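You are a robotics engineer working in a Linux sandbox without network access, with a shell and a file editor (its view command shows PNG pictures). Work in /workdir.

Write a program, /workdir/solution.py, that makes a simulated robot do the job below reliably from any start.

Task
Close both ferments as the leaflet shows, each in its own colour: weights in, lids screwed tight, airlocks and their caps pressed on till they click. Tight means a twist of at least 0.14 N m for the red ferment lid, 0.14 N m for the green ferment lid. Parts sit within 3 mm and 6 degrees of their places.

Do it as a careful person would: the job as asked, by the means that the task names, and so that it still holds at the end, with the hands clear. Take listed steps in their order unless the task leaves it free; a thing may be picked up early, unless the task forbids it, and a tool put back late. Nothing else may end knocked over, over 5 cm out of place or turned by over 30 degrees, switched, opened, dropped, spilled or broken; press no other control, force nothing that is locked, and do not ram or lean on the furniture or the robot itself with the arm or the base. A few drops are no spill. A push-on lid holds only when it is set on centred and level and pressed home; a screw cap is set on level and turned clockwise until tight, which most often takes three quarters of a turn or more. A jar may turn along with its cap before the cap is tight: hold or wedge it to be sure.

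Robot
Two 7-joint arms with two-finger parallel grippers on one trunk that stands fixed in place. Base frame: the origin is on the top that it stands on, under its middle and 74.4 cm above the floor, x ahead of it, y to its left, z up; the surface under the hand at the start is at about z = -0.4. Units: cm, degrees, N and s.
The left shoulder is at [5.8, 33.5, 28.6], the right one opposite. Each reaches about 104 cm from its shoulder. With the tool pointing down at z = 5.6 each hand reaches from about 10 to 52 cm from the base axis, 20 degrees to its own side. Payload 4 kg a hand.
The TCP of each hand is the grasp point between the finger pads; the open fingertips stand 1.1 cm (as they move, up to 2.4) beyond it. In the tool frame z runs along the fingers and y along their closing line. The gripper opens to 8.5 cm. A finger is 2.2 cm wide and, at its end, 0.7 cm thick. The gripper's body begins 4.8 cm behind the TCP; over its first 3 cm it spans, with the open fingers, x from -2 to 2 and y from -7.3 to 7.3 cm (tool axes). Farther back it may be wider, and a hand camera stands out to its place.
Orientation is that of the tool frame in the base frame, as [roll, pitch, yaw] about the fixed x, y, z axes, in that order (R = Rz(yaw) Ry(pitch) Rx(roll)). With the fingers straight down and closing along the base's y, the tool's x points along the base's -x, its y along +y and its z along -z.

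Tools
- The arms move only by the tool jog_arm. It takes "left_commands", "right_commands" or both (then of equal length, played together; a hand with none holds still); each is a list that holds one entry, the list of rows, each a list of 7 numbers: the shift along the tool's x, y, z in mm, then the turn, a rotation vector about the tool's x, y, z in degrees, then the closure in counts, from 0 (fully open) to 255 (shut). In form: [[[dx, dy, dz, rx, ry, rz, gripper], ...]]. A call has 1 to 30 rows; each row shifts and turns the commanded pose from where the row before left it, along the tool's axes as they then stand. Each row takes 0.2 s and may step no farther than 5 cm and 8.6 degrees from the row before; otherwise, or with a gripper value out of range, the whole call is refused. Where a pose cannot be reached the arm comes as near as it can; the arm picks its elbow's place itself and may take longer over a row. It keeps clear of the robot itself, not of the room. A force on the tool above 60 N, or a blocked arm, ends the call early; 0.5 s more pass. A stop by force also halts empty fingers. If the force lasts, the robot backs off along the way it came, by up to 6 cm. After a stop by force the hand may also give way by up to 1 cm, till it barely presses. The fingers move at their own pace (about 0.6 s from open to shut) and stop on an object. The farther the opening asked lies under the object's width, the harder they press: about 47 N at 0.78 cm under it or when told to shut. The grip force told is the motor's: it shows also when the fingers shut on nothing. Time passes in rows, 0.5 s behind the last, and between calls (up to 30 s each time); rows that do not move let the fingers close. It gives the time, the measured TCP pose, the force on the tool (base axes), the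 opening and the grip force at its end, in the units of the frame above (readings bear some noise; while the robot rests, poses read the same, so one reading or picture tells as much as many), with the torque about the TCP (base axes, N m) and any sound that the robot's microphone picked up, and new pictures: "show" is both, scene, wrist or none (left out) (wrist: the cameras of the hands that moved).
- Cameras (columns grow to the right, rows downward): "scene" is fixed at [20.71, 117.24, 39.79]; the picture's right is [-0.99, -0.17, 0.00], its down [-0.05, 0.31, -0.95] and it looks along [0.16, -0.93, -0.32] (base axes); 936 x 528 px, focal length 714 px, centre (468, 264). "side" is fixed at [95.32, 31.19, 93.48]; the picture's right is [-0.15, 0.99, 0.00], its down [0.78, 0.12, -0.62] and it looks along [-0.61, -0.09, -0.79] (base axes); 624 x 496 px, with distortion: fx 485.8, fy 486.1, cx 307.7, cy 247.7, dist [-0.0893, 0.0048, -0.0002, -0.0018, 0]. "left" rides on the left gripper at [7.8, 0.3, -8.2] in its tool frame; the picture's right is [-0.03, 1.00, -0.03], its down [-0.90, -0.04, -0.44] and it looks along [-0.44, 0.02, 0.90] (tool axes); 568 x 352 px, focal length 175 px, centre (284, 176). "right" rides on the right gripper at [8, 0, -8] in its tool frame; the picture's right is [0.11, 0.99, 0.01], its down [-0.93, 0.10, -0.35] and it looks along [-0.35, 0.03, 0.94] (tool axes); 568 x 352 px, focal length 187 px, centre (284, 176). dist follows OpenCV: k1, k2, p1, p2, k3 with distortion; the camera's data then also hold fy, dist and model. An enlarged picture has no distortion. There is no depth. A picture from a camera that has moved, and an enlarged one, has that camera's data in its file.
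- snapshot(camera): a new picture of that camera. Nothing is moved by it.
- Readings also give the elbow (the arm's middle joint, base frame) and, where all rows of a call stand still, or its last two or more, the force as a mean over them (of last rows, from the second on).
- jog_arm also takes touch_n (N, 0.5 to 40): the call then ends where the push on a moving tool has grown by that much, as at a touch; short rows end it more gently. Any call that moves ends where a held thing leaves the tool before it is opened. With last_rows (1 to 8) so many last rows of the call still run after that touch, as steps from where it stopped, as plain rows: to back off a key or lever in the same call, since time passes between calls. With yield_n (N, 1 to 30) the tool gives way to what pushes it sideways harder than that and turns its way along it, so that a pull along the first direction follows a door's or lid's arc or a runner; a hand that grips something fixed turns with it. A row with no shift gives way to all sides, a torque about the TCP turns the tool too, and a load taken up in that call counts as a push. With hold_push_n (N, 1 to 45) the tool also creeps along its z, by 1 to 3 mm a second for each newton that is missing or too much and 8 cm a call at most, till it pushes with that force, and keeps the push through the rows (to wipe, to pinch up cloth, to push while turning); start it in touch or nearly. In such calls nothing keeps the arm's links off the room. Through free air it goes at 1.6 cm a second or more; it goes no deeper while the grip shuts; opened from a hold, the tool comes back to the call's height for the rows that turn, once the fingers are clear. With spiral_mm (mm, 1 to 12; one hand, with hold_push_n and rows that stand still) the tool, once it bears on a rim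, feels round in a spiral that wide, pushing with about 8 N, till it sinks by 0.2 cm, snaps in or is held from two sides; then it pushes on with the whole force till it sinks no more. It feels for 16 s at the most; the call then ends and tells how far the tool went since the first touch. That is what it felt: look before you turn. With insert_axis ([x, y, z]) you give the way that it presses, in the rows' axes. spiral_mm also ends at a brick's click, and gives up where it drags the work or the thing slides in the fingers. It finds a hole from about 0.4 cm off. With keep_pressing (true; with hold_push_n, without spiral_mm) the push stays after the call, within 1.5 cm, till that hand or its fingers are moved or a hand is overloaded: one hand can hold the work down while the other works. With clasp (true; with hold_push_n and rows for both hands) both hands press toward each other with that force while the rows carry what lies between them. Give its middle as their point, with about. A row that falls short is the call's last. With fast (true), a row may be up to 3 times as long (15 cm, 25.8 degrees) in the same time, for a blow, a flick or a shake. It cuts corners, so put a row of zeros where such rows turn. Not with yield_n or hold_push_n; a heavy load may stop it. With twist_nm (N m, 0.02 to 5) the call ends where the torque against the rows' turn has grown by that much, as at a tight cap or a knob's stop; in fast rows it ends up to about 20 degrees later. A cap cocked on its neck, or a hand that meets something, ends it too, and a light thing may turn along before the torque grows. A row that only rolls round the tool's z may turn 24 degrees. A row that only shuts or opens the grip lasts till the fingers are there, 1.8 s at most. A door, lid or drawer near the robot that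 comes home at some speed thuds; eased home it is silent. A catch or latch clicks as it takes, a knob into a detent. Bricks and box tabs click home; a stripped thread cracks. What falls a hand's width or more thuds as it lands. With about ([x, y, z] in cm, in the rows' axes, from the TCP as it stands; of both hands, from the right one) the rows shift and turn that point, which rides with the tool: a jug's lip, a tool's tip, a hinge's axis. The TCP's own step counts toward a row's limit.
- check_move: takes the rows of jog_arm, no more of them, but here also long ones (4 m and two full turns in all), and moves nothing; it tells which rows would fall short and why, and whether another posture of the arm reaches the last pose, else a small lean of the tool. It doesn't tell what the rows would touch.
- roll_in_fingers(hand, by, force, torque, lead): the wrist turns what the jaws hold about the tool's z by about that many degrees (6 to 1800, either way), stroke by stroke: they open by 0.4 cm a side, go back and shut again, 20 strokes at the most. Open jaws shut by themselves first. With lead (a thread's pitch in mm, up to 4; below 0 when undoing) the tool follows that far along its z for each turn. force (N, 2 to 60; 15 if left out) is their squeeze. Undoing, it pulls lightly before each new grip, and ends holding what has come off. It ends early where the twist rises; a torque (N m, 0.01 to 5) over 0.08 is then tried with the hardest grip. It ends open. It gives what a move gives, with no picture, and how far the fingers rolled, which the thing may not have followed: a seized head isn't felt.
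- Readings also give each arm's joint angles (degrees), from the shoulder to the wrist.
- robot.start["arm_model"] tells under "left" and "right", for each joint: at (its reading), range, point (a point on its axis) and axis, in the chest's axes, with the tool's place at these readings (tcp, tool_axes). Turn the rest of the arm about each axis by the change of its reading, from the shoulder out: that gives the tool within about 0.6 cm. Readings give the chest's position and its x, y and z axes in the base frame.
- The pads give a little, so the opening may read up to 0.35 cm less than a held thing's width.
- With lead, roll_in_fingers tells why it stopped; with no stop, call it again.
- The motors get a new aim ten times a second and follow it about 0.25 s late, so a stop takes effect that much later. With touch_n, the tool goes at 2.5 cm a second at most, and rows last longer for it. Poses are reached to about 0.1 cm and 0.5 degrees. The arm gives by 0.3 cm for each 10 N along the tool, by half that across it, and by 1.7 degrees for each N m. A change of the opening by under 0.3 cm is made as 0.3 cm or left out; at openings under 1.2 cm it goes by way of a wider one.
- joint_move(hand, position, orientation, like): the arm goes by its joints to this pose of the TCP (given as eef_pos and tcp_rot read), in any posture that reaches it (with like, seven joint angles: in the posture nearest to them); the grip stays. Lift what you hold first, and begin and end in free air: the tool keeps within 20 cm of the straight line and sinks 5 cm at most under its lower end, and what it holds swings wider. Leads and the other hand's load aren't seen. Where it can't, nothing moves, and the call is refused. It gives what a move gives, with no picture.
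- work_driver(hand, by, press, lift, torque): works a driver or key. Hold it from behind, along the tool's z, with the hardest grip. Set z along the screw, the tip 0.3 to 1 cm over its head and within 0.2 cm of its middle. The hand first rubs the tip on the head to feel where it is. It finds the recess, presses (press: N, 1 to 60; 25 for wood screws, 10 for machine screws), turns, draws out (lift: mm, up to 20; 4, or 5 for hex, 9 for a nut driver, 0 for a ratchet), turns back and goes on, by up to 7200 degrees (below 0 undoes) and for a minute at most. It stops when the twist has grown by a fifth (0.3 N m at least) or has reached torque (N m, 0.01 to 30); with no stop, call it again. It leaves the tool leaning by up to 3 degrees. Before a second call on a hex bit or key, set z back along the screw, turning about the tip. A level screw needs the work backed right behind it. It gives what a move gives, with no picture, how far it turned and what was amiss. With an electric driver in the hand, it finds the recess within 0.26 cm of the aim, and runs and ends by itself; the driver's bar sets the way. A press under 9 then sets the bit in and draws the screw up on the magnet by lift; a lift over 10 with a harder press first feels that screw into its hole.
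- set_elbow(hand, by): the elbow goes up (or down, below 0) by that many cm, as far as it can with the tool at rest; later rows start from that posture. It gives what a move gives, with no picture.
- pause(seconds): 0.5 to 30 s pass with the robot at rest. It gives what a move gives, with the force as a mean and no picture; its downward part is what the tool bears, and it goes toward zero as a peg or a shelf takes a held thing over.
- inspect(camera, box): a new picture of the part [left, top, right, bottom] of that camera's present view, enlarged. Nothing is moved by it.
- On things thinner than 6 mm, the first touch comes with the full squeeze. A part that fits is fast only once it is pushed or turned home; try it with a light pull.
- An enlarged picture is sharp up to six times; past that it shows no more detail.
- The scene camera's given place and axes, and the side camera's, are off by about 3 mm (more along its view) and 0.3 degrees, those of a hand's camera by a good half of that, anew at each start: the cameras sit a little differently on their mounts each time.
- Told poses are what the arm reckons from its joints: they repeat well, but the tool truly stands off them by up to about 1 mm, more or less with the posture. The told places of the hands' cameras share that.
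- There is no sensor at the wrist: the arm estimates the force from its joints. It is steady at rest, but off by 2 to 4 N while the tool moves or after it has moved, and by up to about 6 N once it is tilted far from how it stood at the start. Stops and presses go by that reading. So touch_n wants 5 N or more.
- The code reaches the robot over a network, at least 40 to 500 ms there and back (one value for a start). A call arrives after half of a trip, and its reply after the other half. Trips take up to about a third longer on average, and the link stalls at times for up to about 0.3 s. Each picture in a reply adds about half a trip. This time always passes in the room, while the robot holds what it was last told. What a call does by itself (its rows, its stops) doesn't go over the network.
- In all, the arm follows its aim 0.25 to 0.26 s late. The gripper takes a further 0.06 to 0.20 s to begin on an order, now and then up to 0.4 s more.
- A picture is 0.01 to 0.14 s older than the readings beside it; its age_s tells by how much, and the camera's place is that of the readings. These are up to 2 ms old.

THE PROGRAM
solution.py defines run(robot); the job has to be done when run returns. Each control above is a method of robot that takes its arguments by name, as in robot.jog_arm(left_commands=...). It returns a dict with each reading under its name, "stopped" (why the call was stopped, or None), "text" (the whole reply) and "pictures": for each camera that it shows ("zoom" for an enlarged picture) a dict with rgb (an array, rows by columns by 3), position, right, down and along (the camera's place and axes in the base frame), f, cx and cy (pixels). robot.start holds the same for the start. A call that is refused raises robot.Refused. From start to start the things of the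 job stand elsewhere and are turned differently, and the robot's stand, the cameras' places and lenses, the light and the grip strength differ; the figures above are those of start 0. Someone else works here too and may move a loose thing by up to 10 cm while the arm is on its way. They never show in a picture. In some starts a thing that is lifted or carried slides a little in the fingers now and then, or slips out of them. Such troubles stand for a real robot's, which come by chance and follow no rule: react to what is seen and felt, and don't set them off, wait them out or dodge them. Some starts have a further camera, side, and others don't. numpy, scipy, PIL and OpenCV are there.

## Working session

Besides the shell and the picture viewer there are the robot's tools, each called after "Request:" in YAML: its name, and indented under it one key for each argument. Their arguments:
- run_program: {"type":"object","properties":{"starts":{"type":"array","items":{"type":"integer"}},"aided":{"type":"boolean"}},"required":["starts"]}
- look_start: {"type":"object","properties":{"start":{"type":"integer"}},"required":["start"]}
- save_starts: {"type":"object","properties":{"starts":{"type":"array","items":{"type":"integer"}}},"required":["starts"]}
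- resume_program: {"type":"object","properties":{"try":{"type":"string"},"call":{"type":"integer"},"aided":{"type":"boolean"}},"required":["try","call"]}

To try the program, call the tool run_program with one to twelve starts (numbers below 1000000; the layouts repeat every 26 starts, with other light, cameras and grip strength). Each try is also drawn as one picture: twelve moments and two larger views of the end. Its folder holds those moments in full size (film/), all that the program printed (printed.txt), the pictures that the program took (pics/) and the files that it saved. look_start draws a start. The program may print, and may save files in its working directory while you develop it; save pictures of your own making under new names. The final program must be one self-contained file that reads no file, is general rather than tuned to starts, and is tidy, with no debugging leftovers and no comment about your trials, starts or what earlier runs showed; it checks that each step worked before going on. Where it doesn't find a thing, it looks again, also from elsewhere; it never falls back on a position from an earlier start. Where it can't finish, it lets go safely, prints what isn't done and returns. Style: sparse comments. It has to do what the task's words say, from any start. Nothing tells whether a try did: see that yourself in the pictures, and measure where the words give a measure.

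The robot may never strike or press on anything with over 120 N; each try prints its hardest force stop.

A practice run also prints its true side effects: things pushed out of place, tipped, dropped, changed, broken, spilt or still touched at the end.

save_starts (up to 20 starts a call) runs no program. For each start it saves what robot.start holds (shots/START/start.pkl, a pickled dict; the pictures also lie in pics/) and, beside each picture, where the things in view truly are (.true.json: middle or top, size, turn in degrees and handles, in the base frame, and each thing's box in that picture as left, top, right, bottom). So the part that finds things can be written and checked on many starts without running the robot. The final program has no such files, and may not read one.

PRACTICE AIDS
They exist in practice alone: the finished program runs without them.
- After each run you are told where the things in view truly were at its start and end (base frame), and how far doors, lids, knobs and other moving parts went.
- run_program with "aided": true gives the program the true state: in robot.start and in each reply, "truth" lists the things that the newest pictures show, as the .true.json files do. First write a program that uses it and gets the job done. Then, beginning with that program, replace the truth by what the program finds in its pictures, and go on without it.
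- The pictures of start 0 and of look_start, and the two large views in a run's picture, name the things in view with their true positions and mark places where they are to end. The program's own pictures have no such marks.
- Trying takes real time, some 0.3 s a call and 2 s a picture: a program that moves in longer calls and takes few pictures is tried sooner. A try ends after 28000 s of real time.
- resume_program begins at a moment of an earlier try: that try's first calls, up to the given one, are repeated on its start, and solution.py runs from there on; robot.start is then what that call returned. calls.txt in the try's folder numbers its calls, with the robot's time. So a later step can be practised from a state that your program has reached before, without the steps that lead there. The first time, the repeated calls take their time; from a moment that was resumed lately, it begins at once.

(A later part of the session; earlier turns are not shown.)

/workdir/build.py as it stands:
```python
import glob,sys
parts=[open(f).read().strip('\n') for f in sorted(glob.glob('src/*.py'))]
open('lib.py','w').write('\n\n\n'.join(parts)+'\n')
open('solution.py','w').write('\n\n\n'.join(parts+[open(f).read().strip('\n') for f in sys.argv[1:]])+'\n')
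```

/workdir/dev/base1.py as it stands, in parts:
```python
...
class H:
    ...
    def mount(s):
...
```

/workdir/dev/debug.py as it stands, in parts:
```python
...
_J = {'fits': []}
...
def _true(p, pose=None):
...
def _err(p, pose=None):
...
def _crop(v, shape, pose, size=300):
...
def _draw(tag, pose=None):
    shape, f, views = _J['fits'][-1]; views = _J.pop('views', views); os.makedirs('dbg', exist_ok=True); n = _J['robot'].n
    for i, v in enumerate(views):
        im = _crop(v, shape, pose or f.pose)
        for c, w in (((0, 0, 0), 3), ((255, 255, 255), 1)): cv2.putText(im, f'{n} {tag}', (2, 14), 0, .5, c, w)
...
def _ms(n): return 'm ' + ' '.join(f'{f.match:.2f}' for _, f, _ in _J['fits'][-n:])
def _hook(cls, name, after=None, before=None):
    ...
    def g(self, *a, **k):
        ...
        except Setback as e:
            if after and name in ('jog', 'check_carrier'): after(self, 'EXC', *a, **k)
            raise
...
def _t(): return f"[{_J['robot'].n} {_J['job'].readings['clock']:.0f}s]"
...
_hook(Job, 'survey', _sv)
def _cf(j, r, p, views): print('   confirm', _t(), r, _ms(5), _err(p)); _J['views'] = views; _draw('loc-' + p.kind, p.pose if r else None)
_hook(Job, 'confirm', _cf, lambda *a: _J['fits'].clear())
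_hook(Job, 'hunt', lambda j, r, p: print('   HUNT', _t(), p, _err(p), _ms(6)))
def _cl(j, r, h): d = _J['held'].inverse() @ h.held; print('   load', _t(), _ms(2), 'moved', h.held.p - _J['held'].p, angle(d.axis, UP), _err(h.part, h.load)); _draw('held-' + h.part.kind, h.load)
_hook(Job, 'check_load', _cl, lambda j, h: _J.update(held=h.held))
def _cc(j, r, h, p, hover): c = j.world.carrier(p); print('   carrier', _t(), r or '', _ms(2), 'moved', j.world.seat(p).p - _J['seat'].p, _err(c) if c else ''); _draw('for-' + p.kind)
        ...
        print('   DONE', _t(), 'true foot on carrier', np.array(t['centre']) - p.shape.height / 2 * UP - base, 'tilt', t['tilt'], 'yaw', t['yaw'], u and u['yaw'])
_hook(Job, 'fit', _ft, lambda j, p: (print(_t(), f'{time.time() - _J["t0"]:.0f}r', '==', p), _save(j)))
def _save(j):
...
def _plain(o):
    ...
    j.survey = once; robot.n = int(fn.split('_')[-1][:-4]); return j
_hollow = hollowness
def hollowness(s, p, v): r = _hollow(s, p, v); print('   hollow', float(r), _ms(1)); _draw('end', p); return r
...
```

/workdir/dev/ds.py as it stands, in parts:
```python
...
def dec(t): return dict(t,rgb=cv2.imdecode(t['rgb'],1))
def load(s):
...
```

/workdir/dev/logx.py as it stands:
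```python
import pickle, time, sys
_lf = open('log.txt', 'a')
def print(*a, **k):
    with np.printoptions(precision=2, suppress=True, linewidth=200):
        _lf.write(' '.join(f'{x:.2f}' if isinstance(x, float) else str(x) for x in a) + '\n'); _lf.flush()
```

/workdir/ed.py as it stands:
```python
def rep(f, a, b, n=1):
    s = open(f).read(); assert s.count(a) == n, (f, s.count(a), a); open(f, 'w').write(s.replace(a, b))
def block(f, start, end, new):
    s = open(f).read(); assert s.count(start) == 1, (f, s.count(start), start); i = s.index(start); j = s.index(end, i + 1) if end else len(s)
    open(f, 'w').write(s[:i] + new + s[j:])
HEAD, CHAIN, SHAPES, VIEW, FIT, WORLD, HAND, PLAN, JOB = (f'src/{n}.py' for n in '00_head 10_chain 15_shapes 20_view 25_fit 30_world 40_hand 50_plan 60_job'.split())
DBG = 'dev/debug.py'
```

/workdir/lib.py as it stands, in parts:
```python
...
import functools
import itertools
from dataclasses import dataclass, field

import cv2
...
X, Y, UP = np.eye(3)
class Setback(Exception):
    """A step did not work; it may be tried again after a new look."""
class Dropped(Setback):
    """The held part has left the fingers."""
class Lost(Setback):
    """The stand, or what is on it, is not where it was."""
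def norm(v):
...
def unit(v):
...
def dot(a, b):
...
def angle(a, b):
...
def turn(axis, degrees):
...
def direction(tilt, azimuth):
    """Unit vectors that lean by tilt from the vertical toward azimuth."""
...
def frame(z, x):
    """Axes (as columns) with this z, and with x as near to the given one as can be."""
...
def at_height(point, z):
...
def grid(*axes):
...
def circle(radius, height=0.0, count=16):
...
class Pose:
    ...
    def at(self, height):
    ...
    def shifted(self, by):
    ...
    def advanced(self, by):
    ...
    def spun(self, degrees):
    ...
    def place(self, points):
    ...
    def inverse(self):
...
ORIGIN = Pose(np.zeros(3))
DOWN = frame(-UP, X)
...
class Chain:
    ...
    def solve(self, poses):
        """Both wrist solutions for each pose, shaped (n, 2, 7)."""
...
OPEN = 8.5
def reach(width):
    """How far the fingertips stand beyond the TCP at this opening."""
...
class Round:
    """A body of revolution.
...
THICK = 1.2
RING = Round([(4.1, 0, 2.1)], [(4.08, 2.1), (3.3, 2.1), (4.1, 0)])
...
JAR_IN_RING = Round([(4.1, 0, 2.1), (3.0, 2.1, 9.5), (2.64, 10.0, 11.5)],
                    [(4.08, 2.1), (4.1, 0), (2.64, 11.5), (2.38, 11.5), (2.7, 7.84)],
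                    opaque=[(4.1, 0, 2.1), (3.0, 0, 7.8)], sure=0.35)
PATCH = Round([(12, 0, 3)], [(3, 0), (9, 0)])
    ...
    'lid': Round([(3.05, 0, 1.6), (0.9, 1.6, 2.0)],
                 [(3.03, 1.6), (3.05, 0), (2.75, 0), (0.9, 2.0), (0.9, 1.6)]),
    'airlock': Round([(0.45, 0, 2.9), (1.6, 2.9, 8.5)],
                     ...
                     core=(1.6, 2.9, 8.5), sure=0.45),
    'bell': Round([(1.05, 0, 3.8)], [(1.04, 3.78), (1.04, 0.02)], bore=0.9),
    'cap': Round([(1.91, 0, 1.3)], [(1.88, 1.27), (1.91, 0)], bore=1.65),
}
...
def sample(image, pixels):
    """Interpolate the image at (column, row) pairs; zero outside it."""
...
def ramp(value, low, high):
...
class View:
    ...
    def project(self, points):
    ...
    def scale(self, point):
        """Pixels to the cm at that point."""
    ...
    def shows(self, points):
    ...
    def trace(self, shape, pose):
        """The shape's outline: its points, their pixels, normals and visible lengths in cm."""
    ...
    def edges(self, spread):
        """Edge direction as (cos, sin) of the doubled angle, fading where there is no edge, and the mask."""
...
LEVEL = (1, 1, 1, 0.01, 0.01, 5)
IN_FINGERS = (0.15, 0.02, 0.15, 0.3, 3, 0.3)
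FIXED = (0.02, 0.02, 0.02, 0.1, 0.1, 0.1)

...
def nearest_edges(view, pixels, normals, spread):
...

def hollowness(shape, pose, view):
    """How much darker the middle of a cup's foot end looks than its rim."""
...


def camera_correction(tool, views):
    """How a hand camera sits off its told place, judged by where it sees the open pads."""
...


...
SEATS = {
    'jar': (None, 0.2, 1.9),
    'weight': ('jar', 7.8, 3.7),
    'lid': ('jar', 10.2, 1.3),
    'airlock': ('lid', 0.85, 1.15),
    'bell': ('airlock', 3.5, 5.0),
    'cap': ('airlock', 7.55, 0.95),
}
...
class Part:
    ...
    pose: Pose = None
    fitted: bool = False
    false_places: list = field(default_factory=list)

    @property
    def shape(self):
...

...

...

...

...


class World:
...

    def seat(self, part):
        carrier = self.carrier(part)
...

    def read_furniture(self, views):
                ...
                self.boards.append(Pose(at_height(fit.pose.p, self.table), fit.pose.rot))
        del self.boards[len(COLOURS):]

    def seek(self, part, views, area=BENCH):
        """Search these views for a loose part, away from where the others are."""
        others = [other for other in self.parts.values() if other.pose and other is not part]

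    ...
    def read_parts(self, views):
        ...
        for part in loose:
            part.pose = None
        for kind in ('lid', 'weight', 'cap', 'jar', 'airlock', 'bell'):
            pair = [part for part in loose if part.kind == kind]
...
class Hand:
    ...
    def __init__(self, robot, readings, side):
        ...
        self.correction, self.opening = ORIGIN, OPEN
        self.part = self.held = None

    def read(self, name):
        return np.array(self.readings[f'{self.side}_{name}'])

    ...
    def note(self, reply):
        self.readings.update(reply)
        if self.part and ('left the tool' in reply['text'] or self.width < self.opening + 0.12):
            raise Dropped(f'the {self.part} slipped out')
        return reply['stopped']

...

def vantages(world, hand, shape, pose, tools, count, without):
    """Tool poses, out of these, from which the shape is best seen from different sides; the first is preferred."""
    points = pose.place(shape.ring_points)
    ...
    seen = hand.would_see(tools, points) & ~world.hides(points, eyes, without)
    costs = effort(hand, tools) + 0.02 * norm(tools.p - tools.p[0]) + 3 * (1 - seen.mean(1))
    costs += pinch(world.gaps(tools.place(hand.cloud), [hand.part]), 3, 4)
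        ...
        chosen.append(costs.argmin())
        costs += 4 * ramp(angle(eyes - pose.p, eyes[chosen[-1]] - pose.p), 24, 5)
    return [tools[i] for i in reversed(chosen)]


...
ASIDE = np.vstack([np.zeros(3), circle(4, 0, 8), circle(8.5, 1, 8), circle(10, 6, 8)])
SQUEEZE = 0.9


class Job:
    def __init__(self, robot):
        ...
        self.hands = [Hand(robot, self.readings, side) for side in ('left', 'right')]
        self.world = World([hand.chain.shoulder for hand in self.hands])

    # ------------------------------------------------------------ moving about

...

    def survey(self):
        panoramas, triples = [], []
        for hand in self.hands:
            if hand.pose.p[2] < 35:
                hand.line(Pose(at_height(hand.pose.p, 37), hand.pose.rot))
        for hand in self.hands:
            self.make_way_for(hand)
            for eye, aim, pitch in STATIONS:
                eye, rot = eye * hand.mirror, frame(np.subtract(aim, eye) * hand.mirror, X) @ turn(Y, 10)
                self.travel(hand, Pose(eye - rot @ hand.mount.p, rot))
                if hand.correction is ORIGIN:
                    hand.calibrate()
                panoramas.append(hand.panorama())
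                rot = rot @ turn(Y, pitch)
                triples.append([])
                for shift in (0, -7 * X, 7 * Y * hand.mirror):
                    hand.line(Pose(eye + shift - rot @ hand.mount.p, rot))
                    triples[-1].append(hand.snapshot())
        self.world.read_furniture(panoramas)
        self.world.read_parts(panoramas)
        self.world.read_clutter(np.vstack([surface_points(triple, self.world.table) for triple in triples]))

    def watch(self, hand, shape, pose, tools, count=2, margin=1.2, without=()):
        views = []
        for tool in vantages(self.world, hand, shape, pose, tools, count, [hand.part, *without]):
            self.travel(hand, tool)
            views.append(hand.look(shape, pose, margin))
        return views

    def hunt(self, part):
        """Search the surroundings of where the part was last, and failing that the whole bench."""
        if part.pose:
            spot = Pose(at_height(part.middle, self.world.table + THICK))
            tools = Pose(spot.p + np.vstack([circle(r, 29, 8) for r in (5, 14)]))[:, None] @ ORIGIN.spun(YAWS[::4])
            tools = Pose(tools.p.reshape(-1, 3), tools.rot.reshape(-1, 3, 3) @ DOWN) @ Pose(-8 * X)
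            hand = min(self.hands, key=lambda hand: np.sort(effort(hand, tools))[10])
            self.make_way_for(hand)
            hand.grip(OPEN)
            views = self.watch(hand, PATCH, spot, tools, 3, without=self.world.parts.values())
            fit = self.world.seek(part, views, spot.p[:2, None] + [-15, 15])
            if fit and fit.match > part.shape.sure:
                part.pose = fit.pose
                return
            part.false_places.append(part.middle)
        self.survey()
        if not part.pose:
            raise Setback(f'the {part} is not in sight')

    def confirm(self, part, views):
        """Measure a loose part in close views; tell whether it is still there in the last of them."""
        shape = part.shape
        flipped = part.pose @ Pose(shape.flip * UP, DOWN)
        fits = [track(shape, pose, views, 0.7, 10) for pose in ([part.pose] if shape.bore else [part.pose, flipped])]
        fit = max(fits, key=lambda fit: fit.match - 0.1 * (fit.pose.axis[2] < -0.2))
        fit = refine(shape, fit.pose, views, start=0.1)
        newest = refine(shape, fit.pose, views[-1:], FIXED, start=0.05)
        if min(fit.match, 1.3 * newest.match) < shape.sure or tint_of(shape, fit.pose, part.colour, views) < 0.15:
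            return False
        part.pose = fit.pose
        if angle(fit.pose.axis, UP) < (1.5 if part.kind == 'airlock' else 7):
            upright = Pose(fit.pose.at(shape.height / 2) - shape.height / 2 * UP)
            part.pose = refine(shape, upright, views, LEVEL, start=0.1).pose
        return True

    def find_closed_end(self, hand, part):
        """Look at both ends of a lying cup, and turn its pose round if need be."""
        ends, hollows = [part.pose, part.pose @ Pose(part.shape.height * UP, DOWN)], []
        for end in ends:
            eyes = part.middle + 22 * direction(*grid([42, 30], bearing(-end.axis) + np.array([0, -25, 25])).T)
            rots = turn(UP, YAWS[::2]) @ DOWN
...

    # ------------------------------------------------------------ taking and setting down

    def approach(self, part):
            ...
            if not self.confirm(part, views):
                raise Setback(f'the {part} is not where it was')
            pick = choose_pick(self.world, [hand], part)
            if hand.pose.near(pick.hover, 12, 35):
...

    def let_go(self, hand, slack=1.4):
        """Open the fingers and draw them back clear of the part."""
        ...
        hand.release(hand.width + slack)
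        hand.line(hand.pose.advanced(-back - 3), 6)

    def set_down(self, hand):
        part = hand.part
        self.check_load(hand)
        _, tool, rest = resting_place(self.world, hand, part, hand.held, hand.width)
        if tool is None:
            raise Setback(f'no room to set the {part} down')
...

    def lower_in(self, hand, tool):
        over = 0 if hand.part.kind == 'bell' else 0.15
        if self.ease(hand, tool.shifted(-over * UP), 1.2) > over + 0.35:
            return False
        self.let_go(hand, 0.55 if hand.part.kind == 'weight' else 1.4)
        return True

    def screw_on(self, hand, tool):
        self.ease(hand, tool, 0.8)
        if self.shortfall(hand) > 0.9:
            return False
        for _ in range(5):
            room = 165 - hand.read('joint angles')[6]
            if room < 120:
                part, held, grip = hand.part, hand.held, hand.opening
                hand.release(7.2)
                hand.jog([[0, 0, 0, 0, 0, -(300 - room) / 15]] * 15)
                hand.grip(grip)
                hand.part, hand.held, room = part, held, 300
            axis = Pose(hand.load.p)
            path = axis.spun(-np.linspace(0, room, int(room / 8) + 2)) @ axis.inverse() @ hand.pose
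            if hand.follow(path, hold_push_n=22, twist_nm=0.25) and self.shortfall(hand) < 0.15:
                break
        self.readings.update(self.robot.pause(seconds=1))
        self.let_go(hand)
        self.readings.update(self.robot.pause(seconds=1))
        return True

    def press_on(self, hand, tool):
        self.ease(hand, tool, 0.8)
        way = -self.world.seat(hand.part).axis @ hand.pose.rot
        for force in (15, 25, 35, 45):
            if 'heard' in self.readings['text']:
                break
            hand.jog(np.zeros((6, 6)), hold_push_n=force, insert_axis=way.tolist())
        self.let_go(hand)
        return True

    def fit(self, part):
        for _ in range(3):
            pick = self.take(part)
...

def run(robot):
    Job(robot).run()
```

View /workdir/tmp/a.png

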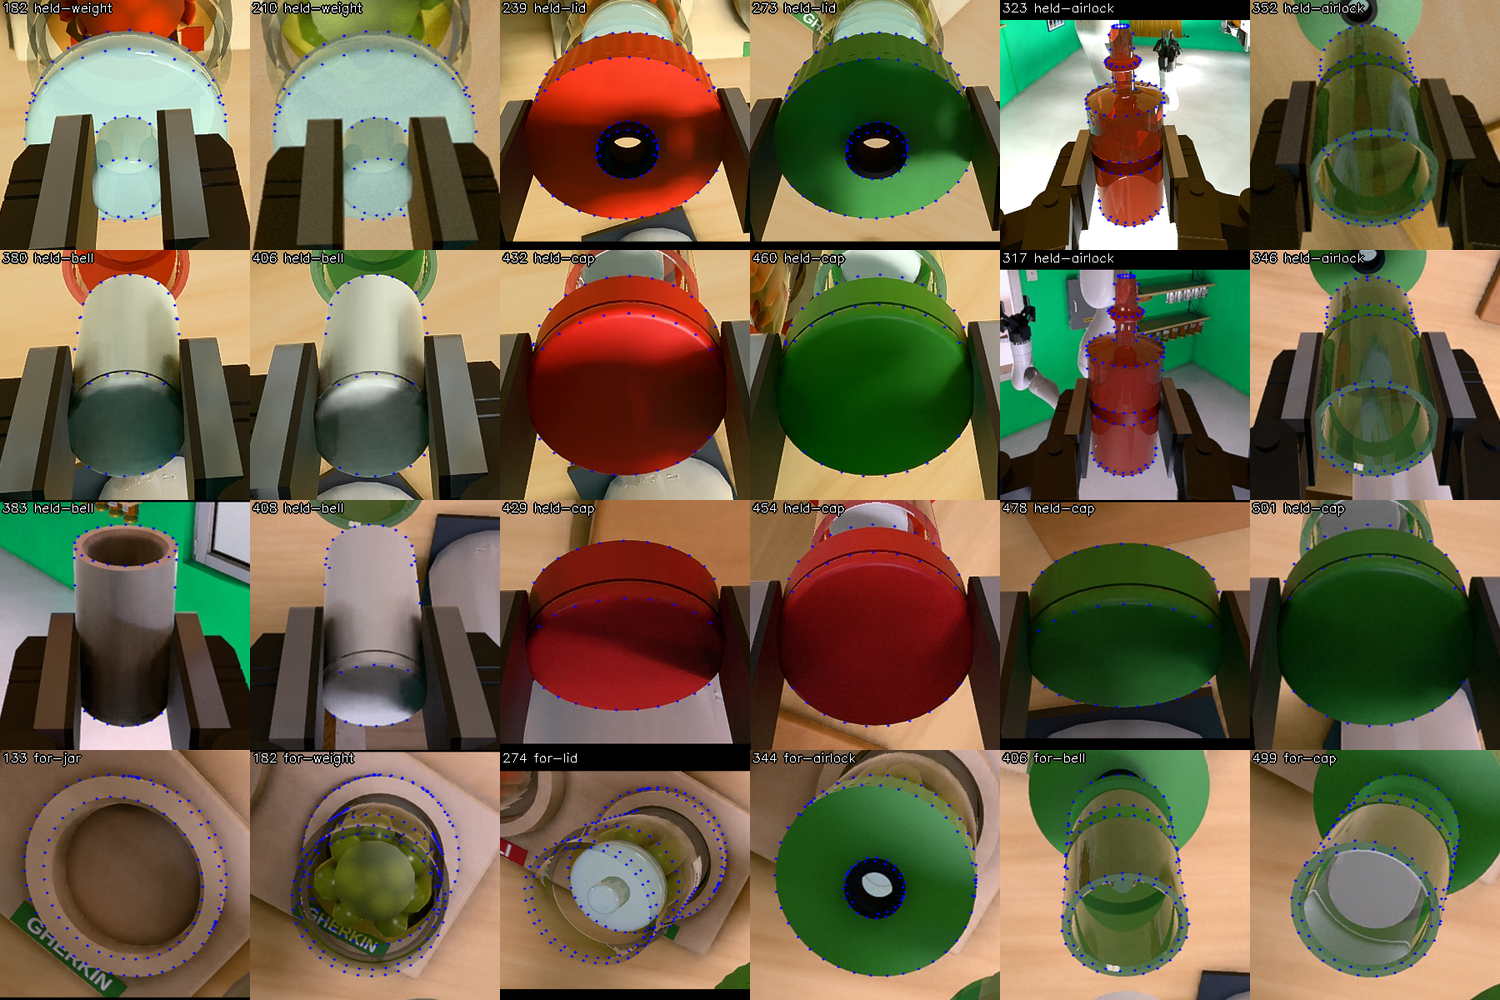

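```bash
cd /workdir; python3 - <<'E'
from ed import *
rep(DBG,"""    for i, v in enumerate(views):
        im = _crop(""","""    h = _J.get('hand'); name = [k for k, s in SHAPES.items() if s is shape]
    with open('fits.pkl', 'ab') as o: pickle.dump(dict(tag=tag, n=n, shape=name and name[0], pose=_plain(pose or f.pose), prior=_plain(_J.pop('prior', None)), tool=h and _plain(h.pose), match=f.match, part=str(_J.get('part')), truth=dict(_J['robot'].truth),
        views=[dict(rgb=cv2.imencode('.png', np.uint8(np.clip(v.rgb, 0, 255)))[1], clear=cv2.imencode('.png', v.clear)[1], position=v.eye, right=v.axes[0], down=v.axes[1], along=v.axes[2], f=v.f, cx=v.centre[0] + .5, cy=v.centre[1] + .5) for v in views]), o)
    for i, v in enumerate(views):
        im = _crop(""")
rep(DBG,"lambda j, h: _J.update(held=h.held))","lambda j, h: _J.update(held=h.held, hand=h, prior=h.load))")
rep(DBG,"'==', p), _save(j)))","'==', p), _save(j), _J.update(part=p)))")
E
cat > dev/replay.py <<'E'
import sys,os,pickle,runpy,cv2
d=os.path.abspath(sys.argv[1]); f=open(d+'/rec.pkl','rb'); R=[]
while True:
    try: R.append(pickle.load(f))
    except Exception: break
class Rob:
    replay=True
    class Refused(Exception): pass
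    def __init__(s): s.n=0; s.truth={}; s.start=s._get()
    def _get(s):
        r=dict(R[s.n][2])
        if 'refused' in r: raise s.Refused(r['refused'])
        for t in r.get('truth',[]): s.truth[t['name']]=[u for u in r['truth'] if u['name']==t['name']]
        r['pictures']={k:dict(c,rgb=cv2.imdecode(c['rgb'],1)) for k,c in r['pictures'].items()}; return r
    def __getattr__(s,name):
        def call(**kw):
            s.n+=1; assert R[s.n][0]==name,(s.n,name,R[s.n][0]); return s._get()
        return call
sol=os.path.abspath(sys.argv[2]) if len(sys.argv)>2 else d+'/solution.py'
os.makedirs(d+'/replay',exist_ok=True); os.chdir(d+'/replay'); os.system('rm -rf *')
runpy.run_path(sol)['run'](Rob())
E
cat >> dev/ds.py <<'E'
def fits(pattern,tag=''):
    import glob
    for fn in sorted(glob.glob(f'/workdir/runs/{pattern}/fits.pkl')):
        f=open(fn,'rb')
        while True:
            try: r=pickle.load(f)
            except Exception: break
            if not r['tag'].startswith(tag): continue
            for k in('pose','prior','tool'): r[k]=r[k] and Pose(r[k]['p'],r[k]['rot'])
            vs=[View(dec(v)) for v in r['views']]
            for v,w in zip(vs,r['views']): v.clear=cv2.imdecode(w['clear'],0)
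            r['views']=vs; r['run']=fn.split('/')[3]; yield r
E
python3 build.py dev/logx.py dev/rec.py dev/debug.py; export OMP_NUM_THREADS=1; for s in 10 13; do (python3 dev/replay.py runs/013_start$s solution.py; tail -2 runs/013_start$s/replay/log.txt | cut -c1-200; mv runs/013_start$s/replay/fits.pkl runs/013_start$s/) & done; wait
```

```text
   DONE [469 798s] true foot on carrier [0.  0.  7.7] tilt 0 yaw -44.00 -68.00
[472 808s] END 52.80
   DONE [510 721s] true foot on carrier [0.  0.  7.6] tilt 0 yaw -37.00 -54.00
[512 728s] END 53.61
```

```bash
cd /workdir; cat > tmp/cal.py <<'E'
from dev.ds import *
M={'weight':([(2.15, 0, 1.2), (0.69, 1.2, 2.8)],[(2.12, 1.07), (2.09, 0.08), (0.67, 2.68), (0.69, 1.26)]),
'lid':([(3.05, 0, 1.6), (0.9, 1.6, 2.0)],[(3.03, 1.6), (3.05, 0), (0.9, 2.0), (0.9, 1.6)]),
'bell':([(1.05, 0, 3.8)], [(1.02, 3.78), (1.05, 0.0),(1.05,3.55)]),
'cap':([(1.91, 0, 1.3)], [(1.86, 1.27), (1.91, 0),(1.91,1.0)]),
'airlock':([(0.45, 0, 2.9), (1.6, 2.9, 8.5)],[(1.6, 8.5), (1.43, 8.5), (1.6, 2.9), (1.63, 4.96), (1.63, 5.56), (0.7, 1.35), (0.3, 0)])}
D=[r for r in fits('013_*') if r['shape'] in M]
for k,(body,rings) in M.items():
    rings=np.array(rings); Rs=[r for r in D if r['shape']==k]
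    for it in range(6):
        S=Round(body,rings); idx=np.concatenate([[i]*int(12+8*r) for i,(r,h) in enumerate(rings)]); A=np.tile(np.eye(2)*3.,(len(rings),1,1)); b=np.zeros((len(rings),2)); sm=np.zeros((len(rings),2)); out=[]
        for r in Rs:
            held=r['tag'].startswith('held')
            f=refine(S,r['prior'],r['views'],(.05,.02,.05,.1,.1,.1),r['tool'],.12) if held else refine(S,r['pose'],r['views'],LEVEL,start=.1)
            if held:
                g=refine(S,r['prior'],r['views'],IN_FINGERS,r['tool'],.12); T=r['tool'].inverse()
                out.append([*((T@g.pose).p-(T@r['prior']).p),Rotation.from_matrix((T@g.pose).rot@(T@r['prior']).rot.T).as_rotvec(degrees=True)[1],g.match])
            for v in r['views']:
                P,px,n,l=v.trace(S,f.pose); l=l*v.shows(P); P,px,n,l=(x[:len(idx)] for x in(P,px,n,l)); sc=np.median(v.scale(P))
                off,sure=nearest_edges(v,px,n,max(.05*sc,1)); rad=unit(P-f.pose.p-np.outer((P-f.pose.p)@f.pose.axis,f.pose.axis))
                J=np.stack([dot(v.project(P+.01*d)-px,n)*100 for d in(rad,f.pose.axis)],1)/sc
                np.add.at(A,idx,J[:,:,None]*J[:,None]*(l*sure)[:,None,None]); np.add.at(b,idx,J*(l*sure*off/sc)[:,None]); np.add.at(sm,idx,np.c_[l*sure,l])
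        if it in(0,5): print(k,it,rings.round(3).tolist(),'seen',sm[:,0]/(sm[:,1]+1e-9),'held',np.mean(out,0),'sd',np.std(out,0))
        rings=rings+np.linalg.solve(A,b[...,None])[...,0]
E
./py tmp/cal.py
```

```text
Traceback (most recent call last):
  File "/workdir/tmp/cal.py", line 7, in <module>
    D=[r for r in fits('013_*') if r['shape'] in M]
                                   ^^^^^^^^^^^^^^^
TypeError: unhashable type: 'list'
```

```bash
cd /workdir; sed -i "s/r\['views'\]=vs;/r['views']=vs; r['shape']=r['shape'] or None;/" dev/ds.py; ./py tmp/cal.py
```

```text
weight 0 [[2.12, 1.07], [2.09, 0.08], [0.67, 2.68], [0.69, 1.26]] seen [0.87 0.79 0.76 0.8 ] held [-0.09 -0.    0.09 -1.11  0.79] sd [0.06 0.01 0.07 0.85 0.05]
weight 5 [[2.12, 1.067], [2.086, 0.14], [0.68, 2.689], [0.696, 1.282]] seen [0.87 0.82 0.78 0.81] held [-0.06 -0.    0.06 -0.91  0.78] sd [0.06 0.01 0.07 0.84 0.08]
lid 0 [[3.03, 1.6], [3.05, 0.0], [0.9, 2.0], [0.9, 1.6]] seen [0.9  0.8  0.82 0.74] held [-0.04 -0.    0.05 -0.02  0.84] sd [0.03 0.01 0.05 0.23 0.03]
lid 5 [[3.035, 1.582], [3.054, 0.003], [0.901, 1.972], [0.908, 1.605]] seen [0.91 0.8  0.84 0.74] held [-0.04 -0.    0.03  0.08  0.84] sd [0.04 0.01 0.04 0.24 0.02]
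bell 0 [[1.02, 3.78], [1.05, 0.0], [1.05, 3.55]] seen [0.78 0.82 0.72] held [-0.05 -0.    0.   -0.9   0.69] sd [0.03 0.02 0.04 1.5  0.04]
bell 5 [[1.044, 3.734], [1.051, 0.019], [1.061, 3.667]] seen [0.88 0.81 0.83] held [-0.04 -0.   -0.05 -2.16  0.76] sd [0.04 0.02 0.07 0.68 0.05]
cap 0 [[1.86, 1.27], [1.91, 0.0], [1.91, 1.0]] seen [0.76 0.83 0.8 ] held [-0.    0.    0.06 -0.37  0.79] sd [0.03 0.01 0.03 0.56 0.02]
cap 5 [[1.85, 1.252], [1.937, -0.005], [1.929, 0.947]] seen [0.78 0.88 0.87] held [-0.02  0.    0.04  0.26  0.82] sd [0.03 0.01 0.03 0.52 0.02]
airlock 0 [[1.6, 8.5], [1.43, 8.5], [1.6, 2.9], [1.63, 4.96], [1.63, 5.56], [0.7, 1.35], [0.3, 0.0]] seen [0.87 0.71 0.72 0.77 0.71 0.25 0.47] held [-0.04 -0.    0.03  0.26  0.71] sd [0.04 0.02 0.06 0.31 0.09]
airlock 5 [[1.599, 8.504], [1.421, 8.529], [1.6, 2.907], [1.629, 5.0], [1.605, 5.621], [0.736, 1.286], [0.291, 0.012]] seen [0.88 0.7  0.73 0.78 0.81 0.4  0.53] held [-0.03 -0.    0.05  0.09  0.72] sd [0.06 0.02 0.07 0.28 0.08]
```

```bash
cd /workdir; cp -r src src_v1; python3 - <<'E'
from ed import *
rep(SHAPES,"[(2.12, 1.07), (2.09, 0.08), (0.67, 2.68), (0.69, 1.26)]","[(2.12, 1.07), (2.09, 0.13), (0.68, 2.69), (0.69, 1.28)]")
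rep(SHAPES,"[(3.03, 1.6), (3.05, 0), (2.75, 0), (0.9, 2.0), (0.9, 1.6)]","[(3.03, 1.58), (3.05, 0), (2.75, 0), (0.9, 1.97), (0.9, 1.6)]")
rep(SHAPES,"(1.63, 4.96), (1.63, 5.56), (0.7, 1.35)","(1.62, 5.0), (1.62, 5.6), (0.73, 1.3)")
rep(SHAPES,"[(1.04, 3.78), (1.04, 0.02)]","[(1.04, 3.76), (1.05, 0.01), (0.88, 0)]")
rep(SHAPES,"[(1.88, 1.27), (1.91, 0)]","[(1.85, 1.27), (1.92, 0.97), (1.92, 0), (1.66, 0)]")
rep(WORLD,"""    'weight': ('jar', 7.8, 3.7),
    'lid': ('jar', 10.2, 1.3),
    'airlock': ('lid', 0.85, 1.15),
    'bell': ('airlock', 3.5, 5.0),
    'cap': ('airlock', 7.55, 0.95),""","""    'weight': ('jar', 7.83, 3.67),
    'lid': ('jar', 10.22, 1.28),
    'airlock': ('lid', 0.78, 1.22),
    'bell': ('airlock', 3.22, 5.28),
    'cap': ('airlock', 7.67, 0.83),""")
rep(WORLD,"    fitted: bool = False\n","    fitted: bool = False\n    astray: bool = False\n    tries: int = 0\n")
rep(WORLD,"""        del self.boards[len(COLOURS):]
""","""        del self.boards[len(COLOURS):]
        for part in self.parts.values():
            if part.fitted:
                part.pose = self.seat(part)
""")
rep(WORLD,"""    def seat(self, part):""","""    def stack(self, part):
        return [other for other in self.parts.values() if other.fitted and other.ferment == part.ferment]

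    def seat(self, part):""")
rep(WORLD,"            part.pose = None\n","            part.pose, part.astray = None, False\n")
rep(FIT,"""IN_FINGERS = (0.15, 0.02, 0.15, 0.3, 3, 0.3)
""","""SIDEWAYS = (1, 1, 0.02, 0.01, 0.01, 5)
GRIPPED = (0.04, 0.02, 0.04, 0.3, 0.7, 0.3)
SLID = (0.15, 0.02, 0.15, 0.3, 3, 0.3)
""")
block(FIT,'def hollowness','def camera_correction','''def flipped(shape, pose):
    return pose @ Pose(shape.flip * UP, DOWN)


def openness(shape, pose, views):
    """How much the foot end of a cup looks like its open one: dark within, and with the right edges."""
    darkness = []
    for view in views:
        grey = view.rgb.mean(2)
        rim = np.max([sample(grey, view.project(pose.place(circle(r))))
                      for r in np.linspace(shape.bore, shape.radius - 0.04, 4)], axis=0)
        inside = sample(grey, view.project(pose.place(circle(0.75 * shape.bore))))
        darkness.append(np.median(np.log((rim + 10) / (inside + 10))))
    this_way, other_way = (refine(shape, way, views, start=0.1).match for way in (pose, flipped(shape, pose)))
    return np.mean(darkness) + this_way - other_way


''')
rep(HAND,"        self.part = self.held = None\n\n    def read","        self.part = self.held = None\n        self.clicked = False\n\n    def read")
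rep(HAND,"""        self.readings.update(reply)
        if self.part""","""        self.readings.update(reply)
        self.clicked |= bool(re.search('heard:.*(snap|click)', reply['text']))
        if self.part""")
rep(HEAD,'import itertools\n','import itertools\nimport re\n')
rep(PLAN,'''def vantages(''','''def overlooks(hand, point, rings):
    """Tool poses, fingers down, that have the camera on these rings (radius, height) over the point."""
    eyes = point + np.vstack([circle(radius, height, 8) for radius, height in rings])
    tools = Pose(eyes)[:, None] @ ORIGIN.spun(YAWS[::3]) @ Pose(np.zeros(3), DOWN) @ Pose(-hand.mount.p)
    return Pose(tools.p.reshape(-1, 3), tools.rot.reshape(-1, 3, 3))


def vantages(''')
rep(PLAN,'''best seen from different sides; the first is preferred."""''','''best seen from different sides."""''')
rep(PLAN,"0.02 * norm(tools.p - tools.p[0])","0.02 * norm(tools.p - tools.p.mean(0))")
rep(PLAN,"""        costs += 4 * ramp(angle(eyes - pose.p, eyes[chosen[-1]] - pose.p), 24, 5)
""","""        costs += 4 * ramp(angle(eyes - pose.p, eyes[chosen[-1]] - pose.p), 24, 5)
        costs += angle(tools.rot[..., 0], tools.rot[chosen[-1], :, 0]) / 300
""")
block(JOB,'    def survey','    def watch','''    def survey(self):
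        """Look over the whole bench, from a little elsewhere each time."""
        panoramas, triples = [], []
        elsewhere = min(self.surveys, 1) * 5 * direction(90, 137 * (self.surveys - 1))
        self.surveys += 1
        for hand in self.hands:
            if hand.pose.p[2] < 35:
                hand.line(Pose(at_height(hand.pose.p, 37), hand.pose.rot))
        for hand in self.hands:
            self.make_way_for(hand)
            hand.opening = OPEN
            for eye, aim, pitch in STATIONS:
                rot = frame(np.subtract(aim, eye) * hand.mirror, X) @ turn(Y, 10)
                eye = eye * hand.mirror + elsewhere
                self.travel(hand, Pose(eye - rot @ hand.mount.p, rot))
                if hand.correction is ORIGIN:
                    hand.calibrate()
                panoramas.append(hand.panorama())
                rot = rot @ turn(Y, pitch)
                triples.append([])
                for shift in (0, -7 * X, 7 * Y * hand.mirror):
                    hand.line(Pose(eye + shift - rot @ hand.mount.p, rot))
                    triples[-1].append(hand.snapshot())
        self.world.read_furniture(panoramas)
        self.world.read_parts(panoramas)
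        self.world.read_clutter(np.vstack([surface_points(triple, self.world.table) for triple in triples]))
        self.lost = False

''')
rep(JOB,"for hand in self.hands])\n","for hand in self.hands])\n        self.surveys, self.lost = 0, True\n")
block(JOB,'    def hunt','    # ------------------------------------------------------------ taking','''    def hunt(self, part):
        """Search the surroundings of where the part was last, and failing that the whole bench."""
        if part.pose:
            spot, rings = Pose(at_height(part.middle, self.world.table + THICK)), [(5, 37), (14, 37)]
            hand = min(self.hands, key=lambda hand: np.quantile(np.minimum(effort(hand, overlooks(hand, spot.p, rings)), 9), 0.2))
            self.make_way_for(hand)
            hand.grip(OPEN)
            views = self.watch(hand, PATCH, spot, overlooks(hand, spot.p, rings), 3, without=self.world.parts.values())
            fit = self.world.seek(part, views, spot.p[:2, None] + [-15, 15])
            if fit and fit.match > part.shape.sure:
                part.pose, part.astray = fit.pose, False
                return
        self.survey()
        if not part.pose:
            raise Setback(f'the {part} is not in sight')

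    def confirm(self, part, views):
        """Measure a loose part in close views; tell whether it is still there in the last of them."""
        shape = part.shape
        ways = [part.pose] if shape.bore else [part.pose, flipped(shape, part.pose)]
        fits = [track(shape, way, views, 0.7, 10) for way in ways]
        fit = max(fits, key=lambda fit: fit.match - 0.1 * (fit.pose.axis[2] < -0.2))
        fit = refine(shape, fit.pose, views, start=0.1)
        newest = refine(shape, fit.pose, views[-1:], FIXED, start=0.05)
        if min(fit.match, 1.3 * newest.match) < shape.sure or tint_of(shape, fit.pose, part.colour, views) < 0.15:
            return False
        pose = fit.pose
        if shape.bore and abs(pose.axis[2]) >= 0.5:
            mouth_up = pose if pose.axis[2] < 0 else flipped(shape, pose)
            pose = mouth_up if openness(shape, mouth_up, views) > 0.12 else flipped(shape, mouth_up)
        if angle(pose.axis, UP) < (1.5 if part.kind == 'airlock' else 7):
            pose = refine(shape, Pose(pose.at(shape.height / 2) - shape.height / 2 * UP), views, LEVEL, start=0.1).pose
        part.pose = pose
        return True

    def find_closed_end(self, hand, part):
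        """Look at both ends of a lying cup, and turn its pose round if need be."""
        ends, scores = [part.pose, flipped(part.shape, part.pose)], []
        for end in ends:
            tools = overlooks(hand, part.middle - 13 * end.axis, [(2, 16), (5, 20)])
            views = self.watch(hand, part.shape, end, tools, 1, without=[part])
            scores.append(openness(part.shape, track(part.shape, end, views, 0.5, 6).pose, views))
        part.pose = ends[np.argmax(scores)]

    def check_load(self, hand):
        """Measure how the part lies in the fingers, which leave it free only to slide and to pitch."""
        shape, tool = hand.part.shape, hand.pose
        view = hand.look(shape, hand.load, with_load=False)
        pitches, steps = np.arange(-24, 25, 3), np.linspace(-1.2, 1.2, 17)
        poses, shifts = tool @ Pose(np.zeros(3), turn(Y, pitches)) @ hand.held, grid(steps, [0], steps) @ tool.rot.T
        score = rank(shape, poses, shifts, [view], 0.06) - 0.003 * np.abs(pitches)[:, None] - 0.06 * norm(shifts)
        i, j = np.unravel_index(score.argmax(), score.shape)
        fits = [refine(shape, pose, [view], loose, tool, 0.12)
                for pose, loose in ((hand.load, GRIPPED), (hand.load, SLID), (poses[i].shifted(shifts[j]), SLID))]
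        fit = fits[np.argmax([fit.match for fit in fits] - np.array([0, 0.03, 0.06]))]
        if fit.match < 0.6 * shape.sure:
            raise Setback(f'the {hand.part} has slid in the fingers')
        hand.held = tool.inverse() @ fit.pose

    def check_carrier(self, hand, part, hover):
        """Measure what the part goes onto, with the arm that brings it."""
        world, carrier = self.world, self.world.carrier(part)
        shape, loose = CARRIERS[SEATS[part.kind][0]]
        pose = carrier.pose if carrier else world.ring(part.ferment)
        views = self.watch(hand, shape, pose, hover.shifted(ASIDE), without=world.stack(part))
        rough = track(shape, pose, views, 0.6, 0).pose.at(shape.height / 2) - pose.at(shape.height / 2)
        fit = refine(shape, pose.shifted(rough * loose[:3]), views, loose, start=0.12)
        if fit.match < shape.sure:
            raise Lost(f'the place for the {part} is not where it was')
        shift = fit.pose.p - pose.p
        for other in world.stack(part):
            other.pose = fit.pose if other is carrier else other.pose.shifted(shift)
        if not carrier:
            world.stand = world.stand.shifted(shift)

    def check_seated(self, hand, part, tolerance):
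        """Look whether the part sits in its place."""
        shape, seat = part.shape, self.world.seat(part)
        hand.grip(OPEN)
        tools = overlooks(hand, seat.at(shape.height), [(3.5, 15), (5, 22)])
        views = self.watch(hand, shape, seat, tools, without=[part, *self.world.stack(part)])
        fit = refine(shape, seat, views, SIDEWAYS)
        part.pose = fit.pose
        return fit.match > 0.6 * shape.sure and norm(fit.pose.p - seat.p) < tolerance

''')
rep(JOB,"SQUEEZE = 0.9\n","""CARRIERS = {None: (RING, LEVEL), 'jar': (JAR_IN_RING, SIDEWAYS), 'lid': (SHAPES['lid'], LEVEL),
            'airlock': (SHAPES['airlock'], (1, 1, 1, 0.3, 0.3, 1))}
SQUEEZE = 0.9
TIGHT = 0.14
THREAD = 450
TRIES = 6
""")
rep(JOB,"""                raise Setback(f'the {part} is not where it was')
""","""                part.false_places.append(part.middle)
                raise Setback(f'the {part} is not where it was')
""")
block(JOB,'    def lower_in',None,'''    def lower_in(self, hand, tool):
        part = hand.part
        over = 0 if part.kind == 'bell' else 0.1
        if self.ease(hand, tool.shifted(-over * UP), 1.2) > over + 0.35:
            return False
        if part.kind != 'jar':
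            hand.trim(Pose(at_height(tool.p, hand.pose.p[2] + over), tool.rot))
        self.let_go(hand, 0.55 if part.kind == 'weight' else 1.4)
        if not self.check_seated(hand, part, 0.45):
            raise Setback(f'the {part} does not sit in its place')
        return True

    def bear_on(self, hand, part, yaws=YAWS):
        """Set the fingertips on top of a seated part."""
        opening, top = {'lid': 4.0, 'airlock': 2.4, 'cap': 1.6}[part.kind], self.world.seat(part).at(part.shape.height)
        tools = Pose(top + reach(opening) * UP, frame(-UP, hand.pose.rot[:, 0] + 0.01 * X)).spun(yaws)
        tool = tools[effort(hand, tools).argmin()]
        hand.opening = opening
        self.travel(hand, tool.advanced(-3))
        hand.trim(tool.advanced(-0.9))
        self.ease(hand, tool.advanced(0.5), 1)
        return hand.pose.p[2] - tool.p[2]

    def lift_off(self, hand):
        clear = hand.pose.advanced(-4.5)
        if hand.line(clear, 8):
            hand.line(clear, 8)

    def wind_back(self, hand, tool, degrees):
        """The tool's pose turned back, so that the wrist has room for so many degrees."""
        return tool.spun(min(160 - degrees - hand.read('joint angles')[6], 0))

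    def wind(self, hand, lid, degrees):
        """Turn the lid clockwise by its rim, stroke by stroke, pressing it on its thread."""
        grasp = GRASPS['lid'][0]
        while degrees > 0:
            if not hand.part:
                back = np.clip(160 - min(degrees, 300) - hand.read('joint angles')[6], -300, 0)
                tool = Pose(lid.pose.p + grasp.held.p[2] * UP, frame(-UP, hand.pose.rot[:, 0])).spun(back)
                hand.opening = grasp.width + 1.4
                hand.jog([[0, 0, 0, 0, 0, back / 15]] * 15)
                hand.line(tool, 6)
                hand.trim(tool)
                hand.grip(grasp.width - SQUEEZE)
                hand.part, hand.held = lid, grasp.held
            stroke, axis = np.clip(165 - hand.read('joint angles')[6], 1, degrees), Pose(hand.load.p)
            hand.follow(axis.spun(-np.linspace(0, stroke, int(stroke / 8) + 2)) @ axis.inverse() @ hand.pose, hold_push_n=13)
            degrees -= stroke
            self.let_go(hand, clear=0.5)

    def tighten(self, hand, lid):
        """Wedge the jar in its ring by bearing on the lid while turning it; return the twist and its height."""
        def twist(**options):
            hand.jog([[0, 0, 0, 0, 0, 3]] * 4, **options)
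            return hand.read('moment')[2]

        back = min(45 - hand.read('joint angles')[6], 0)
        hand.jog([[0, 0, -2, 0, 0, back / 8]] * 8)
        idle = np.mean([twist() for _ in range(3)])
        height = self.bear_on(hand, lid, np.zeros(1))
        torque = np.mean([twist(hold_push_n=35, keep_pressing=True) for _ in range(4)]) - idle
        self.lift_off(hand)
        return torque, height

    def screw_on(self, hand, tool):
        lid = hand.part
        self.ease(hand, tool, 0.8)
        if self.shortfall(hand) > lid.entry - 0.3:
            return False
        for degrees in (THREAD + 15, 90, THREAD):
            self.wind(hand, lid, degrees)
            torque, height = self.tighten(hand, lid)
            if torque > 1.4 * TIGHT and height < 0.3:
                return True
        lid.tries = TRIES
        raise Setback(f'the {lid} does not come tight')

    def press_on(self, hand, tool):
        part, hand.clicked = hand.part, False
        self.ease(hand, tool, 0.8)
        if self.shortfall(hand) > part.entry - 0.25 and not hand.clicked:
            return False
        way = (-self.world.seat(part).axis @ hand.pose.rot).tolist()
        for force in (15, 24):
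            if not hand.clicked:
                hand.jog(np.zeros((6, 6)), hold_push_n=force, insert_axis=way)
        self.let_go(hand)
        if not hand.clicked:
            self.bear_on(hand, part)
            for force in (32, 45, 45):
                if not hand.clicked:
                    hand.jog(np.zeros((8, 6)), hold_push_n=force)
            self.lift_off(hand)
        if not hand.clicked:
            raise Setback(f'the {part} does not click')
        return True

    def fit(self, part):
        for _ in range(4):
            pick = self.take(part)
            if pick.rest is None:
                break
            self.set_down(pick.hand)
        else:
            raise Setback(f'the {part} does not come to lie so that it can be fitted')
        hand = pick.hand
        join = {'lid': self.screw_on, 'airlock': self.press_on, 'cap': self.press_on}.get(part.kind, self.lower_in)
        for _ in range(3):
            if join(hand, self.line_up(hand)):
                part.pose, part.fitted = self.world.seat(part), True
                return
            hand.line(hand.pose.shifted((part.entry + 2) * UP), 5)
        raise Setback(f'the {part} does not go in')

    # ------------------------------------------------------------ the whole

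    def free(self, hand):
        """Put down whatever the hand holds, and get it clear."""
        if hand.part:
            with contextlib.suppress(Setback, self.robot.Refused):
                self.set_down(hand)
        if hand.part:
            with contextlib.suppress(Dropped):
                self.ease(hand, hand.pose.shifted((self.world.table - hand.pose.p[2]) * UP), 2)
            hand.release(hand.width + 1.4)
        if hand.pose.p[2] < self.world.table + 26:
            hand.grip(hand.width + 0.6)
            hand.line(hand.pose.advanced(-5), 8)

    def attempt(self, part):
        part.tries += 1
        after_survey = self.lost
        try:
            if self.lost:
                self.survey()
            if part.astray or not part.pose:
                self.hunt(part)
            self.fit(part)
        except (Setback, self.robot.Refused) as setback:
            print(f'Setback: {setback}.')
            for hand in self.hands:
                self.free(hand)
            part.astray = bool(part.pose) and norm(part.pose.p - self.world.seat(part).p) > 1
            if isinstance(setback, Lost):
                self.lost = True
                if after_survey and part.kind == 'weight':
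                    self.world.carrier(part).fitted = False

    def next_part(self):
        undone = [part for part in self.world.parts.values() if not part.fitted]
        given_up = {part.ferment for part in undone if part.tries >= TRIES}
        return next((part for part in undone if part.ferment not in given_up), None)

    def run(self):
        while part := self.next_part():
            self.attempt(part)
        for hand in self.hands:
            with contextlib.suppress(Setback, self.robot.Refused):
                self.park(hand)
        undone = [str(part) for part in self.world.parts.values() if not part.fitted]
        print(f"Not done: {', '.join(undone)}." if undone else 'Both ferments are closed.')


def run(robot):
    Job(robot).run()
''')
rep(JOB,"def let_go(self, hand, slack=1.4):","def let_go(self, hand, slack=1.4, clear=3.0):")
rep(JOB,"advanced(-back - 3), 6)","advanced(-back - clear), 6)")
rep(HAND,"""            raise Dropped(f'the {self.part} slipped out')
""","""            part = self.part
            part.pose, self.part, self.held = self.load, None, None
            raise Dropped(f'the {part} slipped out')
""")
rep(JOB,"""        part = hand.part
        self.check_load(hand)
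""","""        part = hand.part
        with contextlib.suppress(Setback):
            self.check_load(hand)
""")
block(DBG,'_hollow = hollowness','def run(robot)','''_open = openness
def openness(s, p, vs):
    r = _open(s, p, vs); _J['open'] = f'open {r:.2f} ' + _ms(2)
    if abs(p.axis[2]) < .5: print('   end', _J.pop('open')); _draw('end', p)
    return r
def _cs(j, r, h, p, tol): print('   seated', _t(), r, _ms(1), p.pose.p - j.world.seat(p).p); _draw('in-' + p.kind)
_hook(Job, 'check_seated', _cs)
def _tg(j, r, h, p): print('   tight', _t(), np.array(r), 'turned', (_J['rel'] - _rel(j, p) - 200) % 360 + 200 if _true(p) else '')
def _rel(j, p): return _true(p) and _true(p)['yaw'] - _true(j.world.carrier(p))['yaw']
_hook(Job, 'tighten', _tg, lambda j, h, p: _true(p) and print('   wound', (_J['rel'] - _rel(j, p) - 200) % 360 + 200))
_hook(Job, 'screw_on', None, lambda j, h, t: _J.update(rel=_rel(j, h.part)))
''')
rep(DBG,"r, _ms(5), _err(p))","r, _ms(5), _err(p), _J.pop('open', ''))")
rep(DBG,"print('   load', _t(), _ms(2)","print('   load', _t(), r or '', _ms(3)")
rep(DBG,"('jog', 'check_carrier')","('jog', 'check_carrier', 'check_load')")
E
python3 build.py dev/logx.py dev/rec.py dev/debug.py; python3 -c "
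import runpy,os; os.chdir('tmp'); runpy.run_path('../solution.py')"; python3 -m pyflakes lib.py 2>&1 | head
```

```text
python3.13: No module named pyflakes
```

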